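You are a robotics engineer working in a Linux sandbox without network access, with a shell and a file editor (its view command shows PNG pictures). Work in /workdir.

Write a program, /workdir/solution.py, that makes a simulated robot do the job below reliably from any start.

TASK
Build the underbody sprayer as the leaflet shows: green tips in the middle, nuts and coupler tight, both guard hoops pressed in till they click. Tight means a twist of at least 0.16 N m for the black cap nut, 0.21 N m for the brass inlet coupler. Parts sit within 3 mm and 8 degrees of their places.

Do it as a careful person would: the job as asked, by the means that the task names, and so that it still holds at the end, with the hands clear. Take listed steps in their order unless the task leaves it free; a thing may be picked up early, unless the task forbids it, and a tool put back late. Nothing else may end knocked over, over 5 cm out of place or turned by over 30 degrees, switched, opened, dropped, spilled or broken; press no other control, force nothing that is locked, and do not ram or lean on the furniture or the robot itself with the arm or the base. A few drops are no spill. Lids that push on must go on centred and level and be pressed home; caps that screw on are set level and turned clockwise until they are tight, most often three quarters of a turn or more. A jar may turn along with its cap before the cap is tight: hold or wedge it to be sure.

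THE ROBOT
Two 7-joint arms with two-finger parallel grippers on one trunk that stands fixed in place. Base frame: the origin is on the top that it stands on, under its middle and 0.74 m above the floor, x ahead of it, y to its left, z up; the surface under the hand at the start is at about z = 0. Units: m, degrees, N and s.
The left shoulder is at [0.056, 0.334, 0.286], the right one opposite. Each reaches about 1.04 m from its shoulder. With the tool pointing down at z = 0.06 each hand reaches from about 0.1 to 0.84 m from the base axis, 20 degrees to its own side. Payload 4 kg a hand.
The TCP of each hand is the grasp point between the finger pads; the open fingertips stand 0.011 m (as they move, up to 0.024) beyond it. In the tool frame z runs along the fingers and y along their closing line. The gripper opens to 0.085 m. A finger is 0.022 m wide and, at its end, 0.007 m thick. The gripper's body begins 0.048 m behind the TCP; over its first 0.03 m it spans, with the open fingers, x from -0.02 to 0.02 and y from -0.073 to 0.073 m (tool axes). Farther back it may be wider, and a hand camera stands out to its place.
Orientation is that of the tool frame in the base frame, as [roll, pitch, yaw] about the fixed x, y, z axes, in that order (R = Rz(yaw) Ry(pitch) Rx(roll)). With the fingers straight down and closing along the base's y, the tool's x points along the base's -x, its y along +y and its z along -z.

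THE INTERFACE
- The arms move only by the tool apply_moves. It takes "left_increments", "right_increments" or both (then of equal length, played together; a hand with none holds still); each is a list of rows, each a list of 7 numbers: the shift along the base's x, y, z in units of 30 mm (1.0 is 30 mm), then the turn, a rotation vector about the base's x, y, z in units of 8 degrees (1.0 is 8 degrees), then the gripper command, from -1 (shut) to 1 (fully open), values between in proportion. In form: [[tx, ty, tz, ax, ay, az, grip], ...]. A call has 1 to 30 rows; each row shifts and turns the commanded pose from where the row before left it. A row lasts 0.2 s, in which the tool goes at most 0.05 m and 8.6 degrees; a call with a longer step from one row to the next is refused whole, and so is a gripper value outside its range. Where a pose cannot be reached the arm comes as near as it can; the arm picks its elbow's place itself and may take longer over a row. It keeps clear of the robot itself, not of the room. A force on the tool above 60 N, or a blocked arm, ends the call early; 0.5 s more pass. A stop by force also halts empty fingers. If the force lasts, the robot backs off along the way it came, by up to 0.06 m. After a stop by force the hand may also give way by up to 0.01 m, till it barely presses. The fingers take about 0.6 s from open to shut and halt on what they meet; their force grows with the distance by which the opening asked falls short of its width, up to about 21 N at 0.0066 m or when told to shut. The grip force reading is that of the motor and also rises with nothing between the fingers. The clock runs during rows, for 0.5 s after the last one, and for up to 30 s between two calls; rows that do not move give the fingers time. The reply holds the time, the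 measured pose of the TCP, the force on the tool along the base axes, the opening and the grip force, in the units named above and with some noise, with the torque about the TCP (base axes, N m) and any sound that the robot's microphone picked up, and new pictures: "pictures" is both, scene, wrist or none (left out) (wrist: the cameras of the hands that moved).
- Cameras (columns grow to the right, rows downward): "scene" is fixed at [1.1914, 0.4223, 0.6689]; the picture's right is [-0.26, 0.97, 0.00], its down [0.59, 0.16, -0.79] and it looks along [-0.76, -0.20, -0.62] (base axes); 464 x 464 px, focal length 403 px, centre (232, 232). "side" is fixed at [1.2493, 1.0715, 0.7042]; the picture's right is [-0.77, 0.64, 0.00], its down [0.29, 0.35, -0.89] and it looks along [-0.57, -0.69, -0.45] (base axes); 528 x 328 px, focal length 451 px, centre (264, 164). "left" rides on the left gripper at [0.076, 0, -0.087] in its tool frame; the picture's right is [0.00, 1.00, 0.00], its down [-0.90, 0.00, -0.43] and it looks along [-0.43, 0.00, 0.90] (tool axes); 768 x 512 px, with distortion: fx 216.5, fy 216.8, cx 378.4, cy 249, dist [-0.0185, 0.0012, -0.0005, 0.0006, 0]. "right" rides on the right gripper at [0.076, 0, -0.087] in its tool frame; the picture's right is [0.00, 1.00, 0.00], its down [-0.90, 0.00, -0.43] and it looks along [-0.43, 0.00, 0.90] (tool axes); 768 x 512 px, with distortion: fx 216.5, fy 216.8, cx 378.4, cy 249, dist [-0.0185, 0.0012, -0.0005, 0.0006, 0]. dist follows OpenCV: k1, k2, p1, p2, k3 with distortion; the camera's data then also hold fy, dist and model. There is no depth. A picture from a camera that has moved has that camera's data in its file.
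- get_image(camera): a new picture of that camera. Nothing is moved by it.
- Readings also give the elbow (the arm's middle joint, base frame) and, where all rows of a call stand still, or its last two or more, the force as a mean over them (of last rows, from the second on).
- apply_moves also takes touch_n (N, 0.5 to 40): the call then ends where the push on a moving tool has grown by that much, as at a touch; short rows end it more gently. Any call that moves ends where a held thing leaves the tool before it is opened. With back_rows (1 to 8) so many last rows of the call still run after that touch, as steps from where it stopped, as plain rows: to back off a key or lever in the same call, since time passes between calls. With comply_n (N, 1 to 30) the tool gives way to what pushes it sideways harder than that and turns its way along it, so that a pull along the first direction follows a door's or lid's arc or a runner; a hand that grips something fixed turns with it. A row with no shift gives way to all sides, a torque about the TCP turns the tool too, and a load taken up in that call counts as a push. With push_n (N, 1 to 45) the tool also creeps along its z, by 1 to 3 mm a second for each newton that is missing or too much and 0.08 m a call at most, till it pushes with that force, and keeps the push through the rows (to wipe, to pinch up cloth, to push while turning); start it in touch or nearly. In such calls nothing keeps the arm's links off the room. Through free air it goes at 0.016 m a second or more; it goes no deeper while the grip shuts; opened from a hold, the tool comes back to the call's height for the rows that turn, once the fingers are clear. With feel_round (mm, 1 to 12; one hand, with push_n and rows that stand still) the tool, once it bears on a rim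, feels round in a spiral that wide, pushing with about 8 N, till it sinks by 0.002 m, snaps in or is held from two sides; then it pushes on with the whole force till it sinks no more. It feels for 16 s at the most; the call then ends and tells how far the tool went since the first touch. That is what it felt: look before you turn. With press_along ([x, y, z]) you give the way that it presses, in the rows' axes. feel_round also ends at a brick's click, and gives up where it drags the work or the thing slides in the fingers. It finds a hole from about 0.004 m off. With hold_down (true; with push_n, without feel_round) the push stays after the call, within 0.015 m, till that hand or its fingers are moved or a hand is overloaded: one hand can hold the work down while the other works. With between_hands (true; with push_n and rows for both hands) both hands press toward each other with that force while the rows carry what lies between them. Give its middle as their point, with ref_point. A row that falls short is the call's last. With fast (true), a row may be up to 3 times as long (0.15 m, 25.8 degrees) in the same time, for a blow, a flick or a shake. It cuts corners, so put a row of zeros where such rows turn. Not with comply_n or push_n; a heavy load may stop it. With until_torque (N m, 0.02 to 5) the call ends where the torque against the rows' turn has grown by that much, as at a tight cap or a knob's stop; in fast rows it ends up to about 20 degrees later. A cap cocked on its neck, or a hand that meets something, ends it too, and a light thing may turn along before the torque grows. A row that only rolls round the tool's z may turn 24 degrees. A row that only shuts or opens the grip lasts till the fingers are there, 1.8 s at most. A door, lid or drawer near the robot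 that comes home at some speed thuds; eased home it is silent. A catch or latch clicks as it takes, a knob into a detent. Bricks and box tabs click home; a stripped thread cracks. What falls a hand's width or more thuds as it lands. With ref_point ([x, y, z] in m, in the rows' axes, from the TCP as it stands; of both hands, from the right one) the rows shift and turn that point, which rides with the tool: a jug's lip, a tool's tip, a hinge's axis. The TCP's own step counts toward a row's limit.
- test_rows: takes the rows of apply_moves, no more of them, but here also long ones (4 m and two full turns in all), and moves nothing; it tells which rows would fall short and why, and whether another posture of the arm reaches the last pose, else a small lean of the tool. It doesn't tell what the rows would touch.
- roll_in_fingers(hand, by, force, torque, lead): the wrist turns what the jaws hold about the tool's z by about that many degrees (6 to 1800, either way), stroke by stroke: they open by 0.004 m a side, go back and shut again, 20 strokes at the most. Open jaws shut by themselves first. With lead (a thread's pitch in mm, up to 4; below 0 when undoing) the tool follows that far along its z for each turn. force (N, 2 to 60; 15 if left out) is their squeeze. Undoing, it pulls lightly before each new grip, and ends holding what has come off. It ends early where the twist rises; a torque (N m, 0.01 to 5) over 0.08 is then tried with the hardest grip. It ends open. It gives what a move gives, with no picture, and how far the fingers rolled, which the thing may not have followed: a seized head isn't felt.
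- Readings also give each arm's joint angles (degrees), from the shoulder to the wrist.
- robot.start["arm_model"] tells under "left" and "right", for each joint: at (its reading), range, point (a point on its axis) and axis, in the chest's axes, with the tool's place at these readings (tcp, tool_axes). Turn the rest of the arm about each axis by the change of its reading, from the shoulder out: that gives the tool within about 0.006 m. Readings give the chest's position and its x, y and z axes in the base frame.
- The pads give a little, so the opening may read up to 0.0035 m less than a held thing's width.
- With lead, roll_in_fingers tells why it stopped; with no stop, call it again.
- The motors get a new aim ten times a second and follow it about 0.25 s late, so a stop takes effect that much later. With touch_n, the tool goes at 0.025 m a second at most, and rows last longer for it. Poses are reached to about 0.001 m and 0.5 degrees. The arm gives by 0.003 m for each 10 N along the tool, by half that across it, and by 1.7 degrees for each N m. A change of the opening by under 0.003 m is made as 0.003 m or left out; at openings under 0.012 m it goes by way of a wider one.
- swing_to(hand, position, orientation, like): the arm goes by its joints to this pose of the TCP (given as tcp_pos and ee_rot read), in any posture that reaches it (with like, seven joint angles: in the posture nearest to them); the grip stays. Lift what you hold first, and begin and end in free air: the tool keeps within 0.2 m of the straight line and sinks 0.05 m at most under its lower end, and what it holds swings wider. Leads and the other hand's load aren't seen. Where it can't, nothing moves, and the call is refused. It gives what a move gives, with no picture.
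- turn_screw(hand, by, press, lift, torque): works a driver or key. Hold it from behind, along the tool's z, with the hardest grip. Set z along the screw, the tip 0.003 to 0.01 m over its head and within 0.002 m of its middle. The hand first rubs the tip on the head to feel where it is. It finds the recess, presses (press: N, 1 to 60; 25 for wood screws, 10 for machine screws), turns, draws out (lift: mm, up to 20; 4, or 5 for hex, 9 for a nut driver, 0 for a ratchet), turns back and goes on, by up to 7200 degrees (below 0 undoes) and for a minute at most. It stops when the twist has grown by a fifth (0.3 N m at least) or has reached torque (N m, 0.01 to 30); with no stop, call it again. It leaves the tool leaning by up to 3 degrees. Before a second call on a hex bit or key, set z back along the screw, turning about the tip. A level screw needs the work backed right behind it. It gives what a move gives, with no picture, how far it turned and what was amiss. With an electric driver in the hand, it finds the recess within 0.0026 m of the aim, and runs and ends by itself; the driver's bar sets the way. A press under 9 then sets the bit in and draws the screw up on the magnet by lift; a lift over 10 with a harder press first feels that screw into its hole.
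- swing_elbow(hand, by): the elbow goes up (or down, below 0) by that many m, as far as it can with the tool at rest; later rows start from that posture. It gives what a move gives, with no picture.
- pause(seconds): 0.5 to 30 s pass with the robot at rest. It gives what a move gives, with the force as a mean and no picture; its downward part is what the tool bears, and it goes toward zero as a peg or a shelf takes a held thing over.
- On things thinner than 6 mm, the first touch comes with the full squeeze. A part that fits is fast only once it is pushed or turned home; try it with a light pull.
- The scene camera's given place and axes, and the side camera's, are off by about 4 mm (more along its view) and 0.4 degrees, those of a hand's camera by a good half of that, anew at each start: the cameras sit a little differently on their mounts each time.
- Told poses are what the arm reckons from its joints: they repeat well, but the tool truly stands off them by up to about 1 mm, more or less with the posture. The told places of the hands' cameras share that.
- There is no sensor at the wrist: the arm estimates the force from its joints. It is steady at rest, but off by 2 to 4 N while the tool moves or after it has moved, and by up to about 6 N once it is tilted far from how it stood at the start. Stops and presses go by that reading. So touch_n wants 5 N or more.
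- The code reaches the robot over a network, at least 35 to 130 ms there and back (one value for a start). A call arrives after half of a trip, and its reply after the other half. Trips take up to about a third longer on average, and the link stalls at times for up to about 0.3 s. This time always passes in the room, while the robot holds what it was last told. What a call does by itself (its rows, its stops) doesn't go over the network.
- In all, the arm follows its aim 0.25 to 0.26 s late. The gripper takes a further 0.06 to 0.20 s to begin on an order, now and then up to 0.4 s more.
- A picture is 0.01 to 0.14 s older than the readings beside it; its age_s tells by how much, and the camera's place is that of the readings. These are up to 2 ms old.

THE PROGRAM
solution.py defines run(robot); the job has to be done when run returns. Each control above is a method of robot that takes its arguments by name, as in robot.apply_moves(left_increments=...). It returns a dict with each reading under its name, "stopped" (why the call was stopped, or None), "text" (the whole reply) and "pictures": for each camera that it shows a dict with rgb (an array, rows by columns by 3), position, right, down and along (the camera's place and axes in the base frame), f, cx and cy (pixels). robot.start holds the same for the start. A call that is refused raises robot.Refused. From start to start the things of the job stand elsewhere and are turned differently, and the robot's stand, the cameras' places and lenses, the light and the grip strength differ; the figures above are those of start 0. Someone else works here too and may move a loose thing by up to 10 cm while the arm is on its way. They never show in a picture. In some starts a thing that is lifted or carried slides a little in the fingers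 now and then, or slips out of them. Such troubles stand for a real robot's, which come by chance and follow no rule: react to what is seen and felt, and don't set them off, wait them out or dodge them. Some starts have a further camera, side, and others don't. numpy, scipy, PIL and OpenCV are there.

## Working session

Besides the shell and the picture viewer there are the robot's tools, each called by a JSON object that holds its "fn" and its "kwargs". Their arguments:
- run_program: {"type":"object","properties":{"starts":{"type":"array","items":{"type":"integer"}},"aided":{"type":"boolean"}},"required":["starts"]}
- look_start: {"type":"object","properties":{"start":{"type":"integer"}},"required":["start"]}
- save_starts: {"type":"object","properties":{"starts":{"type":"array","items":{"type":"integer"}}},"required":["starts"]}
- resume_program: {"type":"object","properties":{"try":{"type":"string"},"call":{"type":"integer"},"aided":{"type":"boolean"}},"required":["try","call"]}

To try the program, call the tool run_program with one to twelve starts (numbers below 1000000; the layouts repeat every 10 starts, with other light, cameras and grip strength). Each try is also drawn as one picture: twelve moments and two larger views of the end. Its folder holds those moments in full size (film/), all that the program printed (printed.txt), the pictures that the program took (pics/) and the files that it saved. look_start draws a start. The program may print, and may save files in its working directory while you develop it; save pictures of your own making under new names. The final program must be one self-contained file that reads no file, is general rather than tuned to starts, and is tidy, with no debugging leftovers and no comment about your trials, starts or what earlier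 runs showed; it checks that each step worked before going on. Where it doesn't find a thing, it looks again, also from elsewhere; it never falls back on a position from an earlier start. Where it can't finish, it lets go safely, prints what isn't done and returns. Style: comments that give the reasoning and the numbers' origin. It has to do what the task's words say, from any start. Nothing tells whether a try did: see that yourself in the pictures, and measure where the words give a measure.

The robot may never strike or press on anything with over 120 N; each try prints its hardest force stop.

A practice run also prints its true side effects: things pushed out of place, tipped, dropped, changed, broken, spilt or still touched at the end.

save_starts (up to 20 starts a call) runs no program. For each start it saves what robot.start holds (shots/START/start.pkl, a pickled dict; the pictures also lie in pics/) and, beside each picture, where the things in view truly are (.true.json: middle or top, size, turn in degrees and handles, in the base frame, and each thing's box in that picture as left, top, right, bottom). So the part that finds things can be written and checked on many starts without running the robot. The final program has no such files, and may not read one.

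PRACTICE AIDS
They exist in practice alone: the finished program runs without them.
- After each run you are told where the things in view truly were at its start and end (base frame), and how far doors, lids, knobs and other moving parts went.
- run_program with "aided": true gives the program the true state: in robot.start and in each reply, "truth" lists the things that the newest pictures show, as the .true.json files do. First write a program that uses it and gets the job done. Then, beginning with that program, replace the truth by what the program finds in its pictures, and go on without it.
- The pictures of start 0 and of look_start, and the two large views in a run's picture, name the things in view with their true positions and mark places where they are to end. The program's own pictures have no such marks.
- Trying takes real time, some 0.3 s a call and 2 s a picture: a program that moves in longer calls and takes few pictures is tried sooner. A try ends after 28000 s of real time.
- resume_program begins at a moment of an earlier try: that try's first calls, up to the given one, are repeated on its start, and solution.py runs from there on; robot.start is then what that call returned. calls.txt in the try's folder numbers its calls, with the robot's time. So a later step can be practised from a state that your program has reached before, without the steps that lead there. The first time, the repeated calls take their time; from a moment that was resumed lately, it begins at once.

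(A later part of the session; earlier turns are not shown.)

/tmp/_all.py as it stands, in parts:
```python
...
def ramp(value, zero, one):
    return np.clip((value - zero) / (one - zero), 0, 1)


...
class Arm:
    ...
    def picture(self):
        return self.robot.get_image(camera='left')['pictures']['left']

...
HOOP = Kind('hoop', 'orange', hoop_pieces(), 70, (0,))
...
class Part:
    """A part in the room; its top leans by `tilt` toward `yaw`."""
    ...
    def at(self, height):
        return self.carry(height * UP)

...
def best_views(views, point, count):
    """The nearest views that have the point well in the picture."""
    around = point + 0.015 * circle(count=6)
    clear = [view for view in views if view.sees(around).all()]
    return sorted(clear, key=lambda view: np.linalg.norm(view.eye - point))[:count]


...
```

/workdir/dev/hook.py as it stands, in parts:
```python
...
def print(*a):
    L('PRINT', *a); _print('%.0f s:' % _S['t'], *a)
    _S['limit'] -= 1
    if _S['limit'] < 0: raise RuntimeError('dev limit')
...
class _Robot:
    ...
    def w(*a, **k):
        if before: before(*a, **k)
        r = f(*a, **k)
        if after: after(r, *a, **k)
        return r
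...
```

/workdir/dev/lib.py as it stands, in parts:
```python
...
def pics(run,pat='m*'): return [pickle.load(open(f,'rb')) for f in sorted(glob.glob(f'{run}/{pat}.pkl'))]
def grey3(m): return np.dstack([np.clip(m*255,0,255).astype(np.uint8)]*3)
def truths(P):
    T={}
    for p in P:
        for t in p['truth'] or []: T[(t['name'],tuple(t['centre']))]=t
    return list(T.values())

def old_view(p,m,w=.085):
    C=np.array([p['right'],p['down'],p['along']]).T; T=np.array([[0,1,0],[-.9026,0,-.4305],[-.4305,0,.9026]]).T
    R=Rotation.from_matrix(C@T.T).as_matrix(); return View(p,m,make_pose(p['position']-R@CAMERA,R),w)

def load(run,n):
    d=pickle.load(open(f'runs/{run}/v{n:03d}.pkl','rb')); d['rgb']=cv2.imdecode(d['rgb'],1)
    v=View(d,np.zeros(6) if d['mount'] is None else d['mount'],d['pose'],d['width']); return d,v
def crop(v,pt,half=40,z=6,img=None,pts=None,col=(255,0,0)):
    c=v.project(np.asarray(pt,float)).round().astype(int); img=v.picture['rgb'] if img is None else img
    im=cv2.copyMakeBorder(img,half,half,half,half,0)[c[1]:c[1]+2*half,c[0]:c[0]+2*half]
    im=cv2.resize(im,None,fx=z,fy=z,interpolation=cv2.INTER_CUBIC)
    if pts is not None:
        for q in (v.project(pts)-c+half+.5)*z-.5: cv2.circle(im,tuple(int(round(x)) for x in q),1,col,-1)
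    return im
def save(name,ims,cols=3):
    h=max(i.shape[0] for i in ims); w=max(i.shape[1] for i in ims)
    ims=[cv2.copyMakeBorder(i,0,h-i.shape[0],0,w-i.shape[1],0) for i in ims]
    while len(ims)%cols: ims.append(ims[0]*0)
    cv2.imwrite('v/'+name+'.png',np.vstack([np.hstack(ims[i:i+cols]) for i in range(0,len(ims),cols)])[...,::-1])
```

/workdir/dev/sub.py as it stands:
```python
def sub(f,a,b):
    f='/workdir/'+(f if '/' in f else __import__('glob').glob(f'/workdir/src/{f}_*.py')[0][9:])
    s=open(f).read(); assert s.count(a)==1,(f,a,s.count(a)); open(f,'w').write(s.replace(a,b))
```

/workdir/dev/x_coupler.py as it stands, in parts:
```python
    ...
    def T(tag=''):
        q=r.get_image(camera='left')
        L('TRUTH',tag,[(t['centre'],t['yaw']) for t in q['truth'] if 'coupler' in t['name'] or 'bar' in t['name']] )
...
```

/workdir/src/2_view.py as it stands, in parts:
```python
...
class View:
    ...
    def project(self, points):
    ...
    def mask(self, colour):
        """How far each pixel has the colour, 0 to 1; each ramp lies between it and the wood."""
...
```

```bash
cd /workdir; cat > /tmp/a.py <<'E'
exec(open('dev/lib.py').read())
for run,n,c in (('010_start0',33,(.138,.1768,5)),('010_start0',36,(.0877,.1725,5)),('010_start6',36,(.104,.1494,9))):
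    d,v=load(run,n); p=Part(HOOP,np.array([c[0],c[1],.074]),c[2])
    q=v.project(p.at(.093)).round().astype(int)
    print(run,n,'wood',np.median(d['rgb'][v.mask('wood')>.9],0))
    for x in range(q[0]-9,q[0]+10): print('  ',d['rgb'][q[1],x],'u %.2f v %.2f l %.2f m %.2f'%(v.u[q[1],x],v.v[q[1],x],v.light[q[1],x],v.mask('orange')[q[1],x]))
import os
for r in sorted(glob.glob('runs/006*')):
    f=sorted(glob.glob(r+'/*.pkl'))[0]; d=pickle.load(open(f,'rb')); rgb=d['rgb'] if d['rgb'].ndim==3 else cv2.imdecode(d['rgb'],1)
    v=old_view(dict(d,rgb=rgb),np.zeros(6)); w=rgb[(v.mask('wood')>.9)&(v.free>0)]
    print(r,np.median(w,0),np.percentile(w[:,0],99))
E
python3 /tmp/a.py
```

```text
010_start0 33 wood [201. 163. 113.]
   [131 193 184] u -0.38 v 0.01 l 1.04 m 0.00
   [162 184 162] u -0.14 v -0.07 l 1.02 m 0.00
   [196 158 114] u 0.16 v -0.24 l 0.96 m 0.00
   [226 143  79] u 0.37 v -0.45 l 0.94 m 0.75
   [249 151  78] u 0.43 v -0.52 l 0.98 m 1.00
   [251 160  89] u 0.39 v -0.46 l 1.03 m 0.84
   [255 177 115] u 0.31 v -0.35 l 1.12 m 0.73
   [255 198 141] u 0.23 v -0.27 l 1.19 m 0.73
   [255 198 142] u 0.22 v -0.26 l 1.20 m 0.72
   [254 189 132] u 0.24 v -0.28 l 1.18 m 0.71
   [255 187 128] u 0.26 v -0.30 l 1.16 m 0.70
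   [255 181 118] u 0.29 v -0.34 l 1.13 m 0.67
   [252 170 103] u 0.33 v -0.40 l 1.08 m 0.60
   [244 163  97] u 0.33 v -0.40 l 1.04 m 0.56
   [223 165 111] u 0.23 v -0.30 l 1.01 m 0.04
   [175 165 132] u 0.02 v -0.15 l 0.97 m 0.00
   [129 169 153] u -0.26 v -0.04 l 0.94 m 0.00
   [110 176 169] u -0.45 v 0.02 l 0.94 m 0.00
   [104 178 173] u -0.53 v 0.04 l 0.94 m 0.00
010_start0 36 wood [211. 171. 117.]
   [136 189 173] u -0.32 v -0.02 l 0.98 m 0.00
   [174 179 143] u -0.06 v -0.14 l 0.98 m 0.00
   [221 170 111] u 0.19 v -0.32 l 0.99 m 0.00
   [245 166  92] u 0.31 v -0.45 l 1.00 m 0.46
   [252 172  97] u 0.32 v -0.45 l 1.03 m 0.53
   [254 181 111] u 0.28 v -0.39 l 1.07 m 0.53
   [255 193 127] u 0.24 v -0.33 l 1.12 m 0.56
   [255 195 131] u 0.23 v -0.31 l 1.13 m 0.56
   [254 187 121] u 0.25 v -0.34 l 1.10 m 0.56
   [254 182 114] u 0.28 v -0.37 l 1.08 m 0.57
   [255 181 110] u 0.30 v -0.40 l 1.07 m 0.59
   [255 172  97] u 0.34 v -0.47 l 1.03 m 0.60
   [253 161  81] u 0.39 v -0.56 l 0.98 m 0.87
   [255 155  72] u 0.44 v -0.63 l 0.95 m 1.00
   [248 146  65] u 0.45 v -0.64 l 0.91 m 1.00
   [227 146  75] u 0.35 v -0.50 l 0.90 m 0.66
   [193 165 118] u 0.10 v -0.24 l 0.94 m 0.00
   [149 184 162] u -0.22 v -0.06 l 0.97 m 0.00
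   [119 191 181] u -0.46 v 0.02 l 0.97 m 0.00
010_start6 36 wood [181. 145. 103.]
   [ 96 141 138] u -0.36 v 0.00 l 0.89 m 0.00
   [149 141 124] u 0.01 v -0.10 l 0.94 m 0.00
   [198 128  87] u 0.34 v -0.32 l 0.95 m 0.49
   [229 120  56] u 0.54 v -0.60 l 0.95 m 1.00
   [245 125  53] u 0.58 v -0.72 l 0.98 m 1.00
   [251 132  60] u 0.56 v -0.68 l 1.02 m 1.00
   [252 139  70] u 0.52 v -0.61 l 1.05 m 1.00
   [253 144  77] u 0.49 v -0.55 l 1.08 m 1.00
   [252 145  80] u 0.48 v -0.52 l 1.09 m 1.00
   [254 149  86] u 0.46 v -0.48 l 1.12 m 1.00
   [255 153  91] u 0.45 v -0.47 l 1.13 m 1.00
   [254 147  81] u 0.48 v -0.53 l 1.10 m 1.00
   [251 138  65] u 0.52 v -0.64 l 1.05 m 1.00
   [249 132  56] u 0.55 v -0.72 l 1.01 m 1.00
   [241 128  56] u 0.54 v -0.68 l 0.98 m 1.00
   [219 130  74] u 0.42 v -0.46 l 0.98 m 1.00
   [181 143 112] u 0.17 v -0.21 l 0.98 m 0.00
   [122 145 135] u -0.18 v -0.05 l 0.94 m 0.00
   [ 88 151 151] u -0.51 v 0.02 l 0.91 m 0.00
runs/006_start20 [190. 157. 114.] 222.0
runs/006_start21 [179. 144.  95.] 205.0
runs/006_start22 [234. 190. 132.] 255.0
runs/006_start23 [235. 184. 127.] 255.0
runs/006_start24 [182. 154. 116.] 215.0
runs/006_start25 [194. 157. 115.] 237.31999999999243
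runs/006_start26 [228. 197. 153.] 255.0
runs/006_start27 [170. 144.  99.] 200.0
runs/006_start28 [195. 164. 122.] 226.0
runs/006_start29 [221. 189. 138.] 248.0
```

```bash
cd /workdir; cat > /tmp/a.py <<'E'
exec(open('dev/lib.py').read())
ims=[]
for r in ('22','23','26','29'):
    best=None
    P=pics('runs/006_start'+r,'*'); T=[t for t in truths(P) if 'hoop' in t['name']][0]; c=np.array(T['centre'])+[-.025,0,.02]
    V=[old_view(d,np.zeros(6)) for d in P]
    v=best_views(V,c,1)[0]; print(r,len(P),v.eye-c)
    ims+=[crop(v,c,95,2),crop(v,c,95,2,grey3(v.mask('orange'))),crop(v,c,95,2,grey3(v.u+.2)),crop(v,c,95,2,grey3(v.glare*1.))]
save('a',ims,4)
E
python3 /tmp/a.py
```

```text
22 10 [0.298 0.021 0.214]
23 11 [0.312 0.037 0.213]
26 11 [0.308 0.008 0.213]
29 11 [ 0.297 -0.04   0.214]
```

View /workdir/v/a.png

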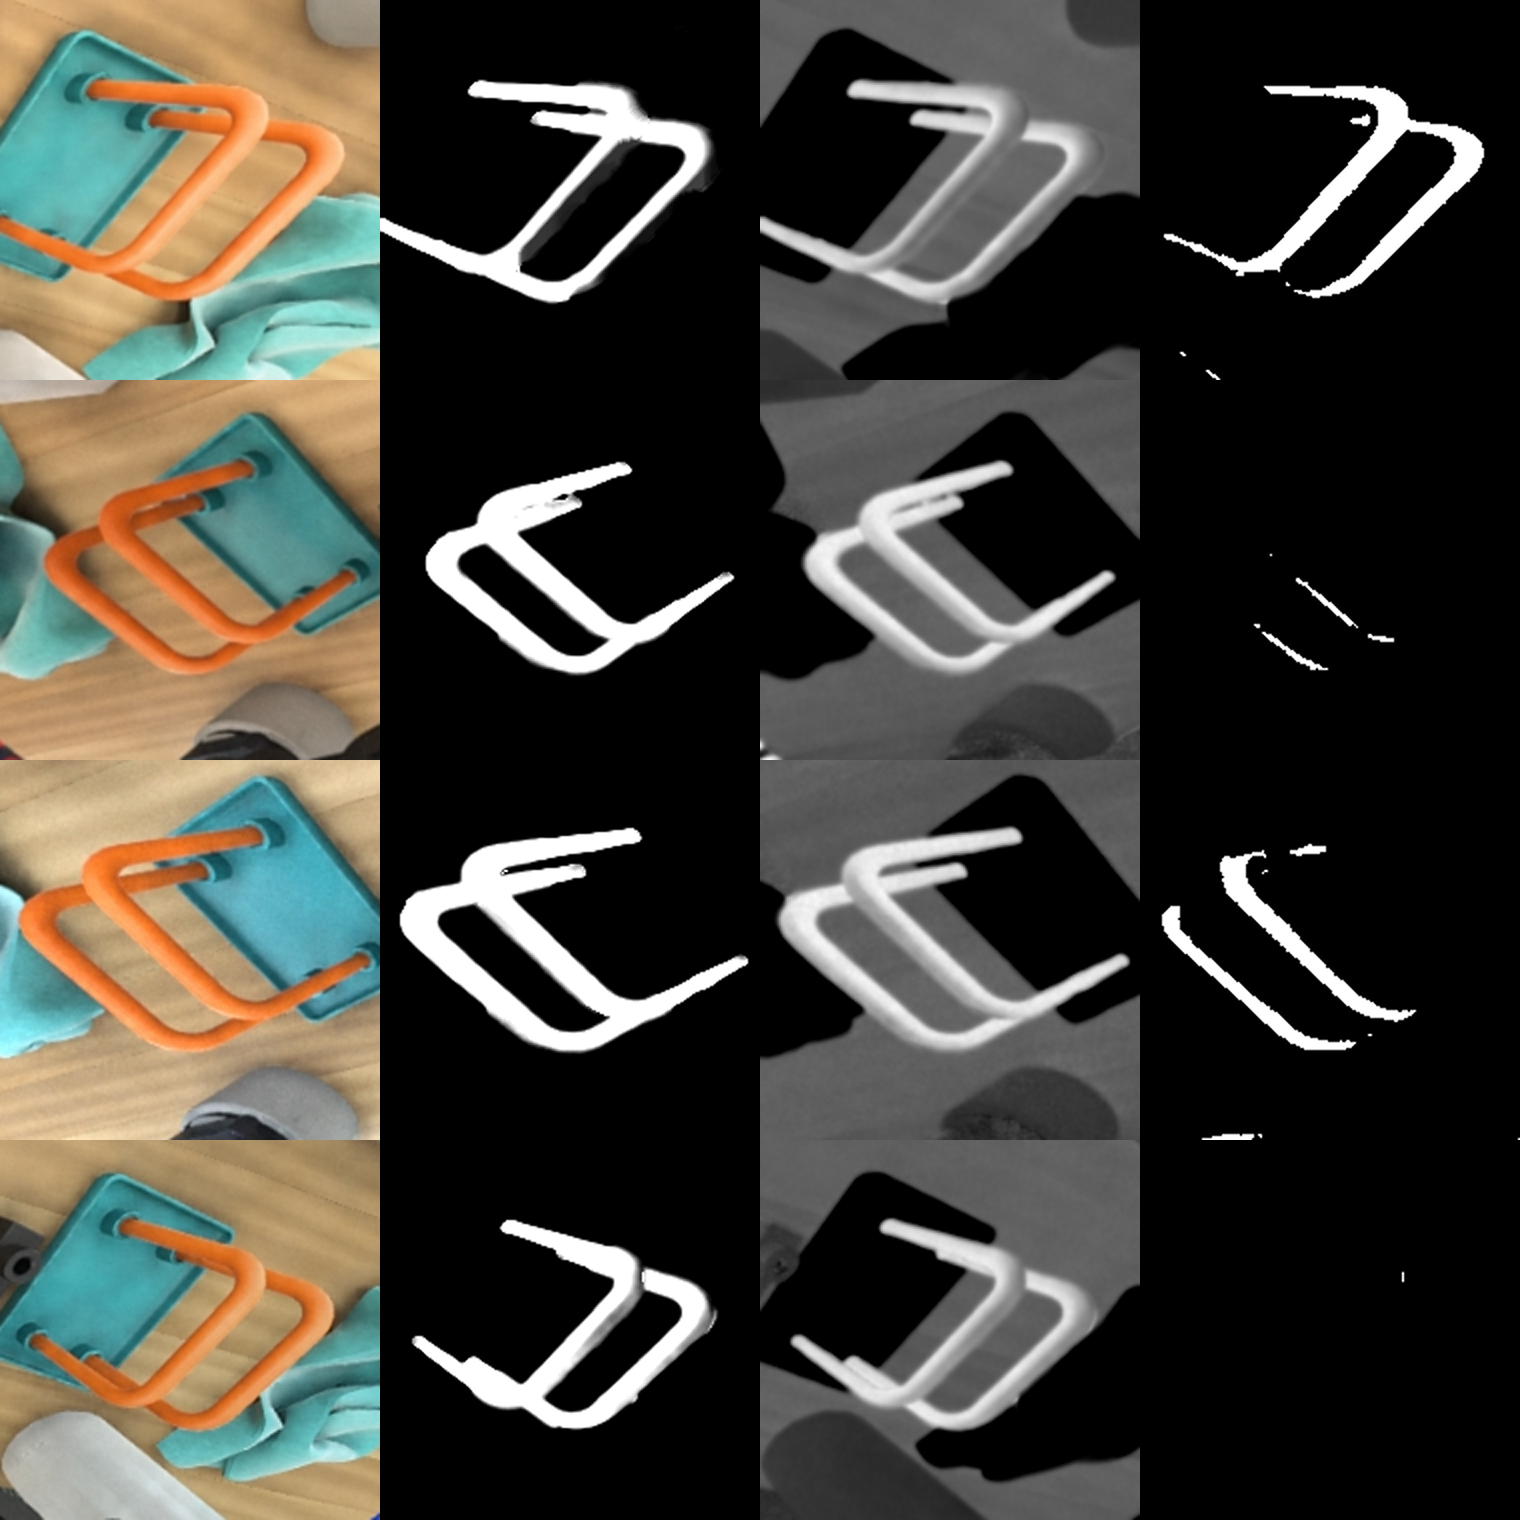

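```bash
cd /workdir; cat > /tmp/e.py <<'E'
import sys; sys.path[:0]=['dev']
from sub import sub
sub('2',"so glare between orange edges counts too","so warm glare beside orange counts too")
sub('2',"""        disc = cv2.getStructuringElement(cv2.MORPH_ELLIPSE, (21, 21))
        return np.where(self.glare, cv2.morphologyEx(orange, cv2.MORPH_CLOSE, disc), orange)
""","""        beside = cv2.dilate(orange, np.ones((17, 17))) > 0.25
        return np.maximum(orange, self.glare * beside * ramp(self.u, 0.08, 0.16))
""")
sub('2',"self.glare = red > 248","self.glare = picture['rgb'][..., 0] > 236")
E
python3 /tmp/e.py; cat > /tmp/a2.py <<'E'
exec(open('dev/lib.py').read())
ims=[]
for r in ('22','23','26','29'):
    P=pics('runs/006_start'+r,'*'); T=[t for t in truths(P) if 'hoop' in t['name']][0]; c=np.array(T['centre'])+[-.025,0,.02]
    V=[old_view(d,np.zeros(6)) for d in P]
    v=best_views(V,c,1)[0]
    ims+=[crop(v,c,95,2,grey3(v.mask('orange')))]
for run,n in (('010_start0',33),('010_start0',35),('010_start0',36),('010_start6',34)):
    d,v=load(run,n); t=[t for t in d['truth'] if 'hoop' in t['name']][0]; c=np.array(t['centre'])+[-.025,0,.02]
    ims+=[crop(v,c,95,2,grey3(v.mask('orange')))]
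save('a',ims,4)
E
python3 /tmp/a2.py
```

```text
(no output)
```

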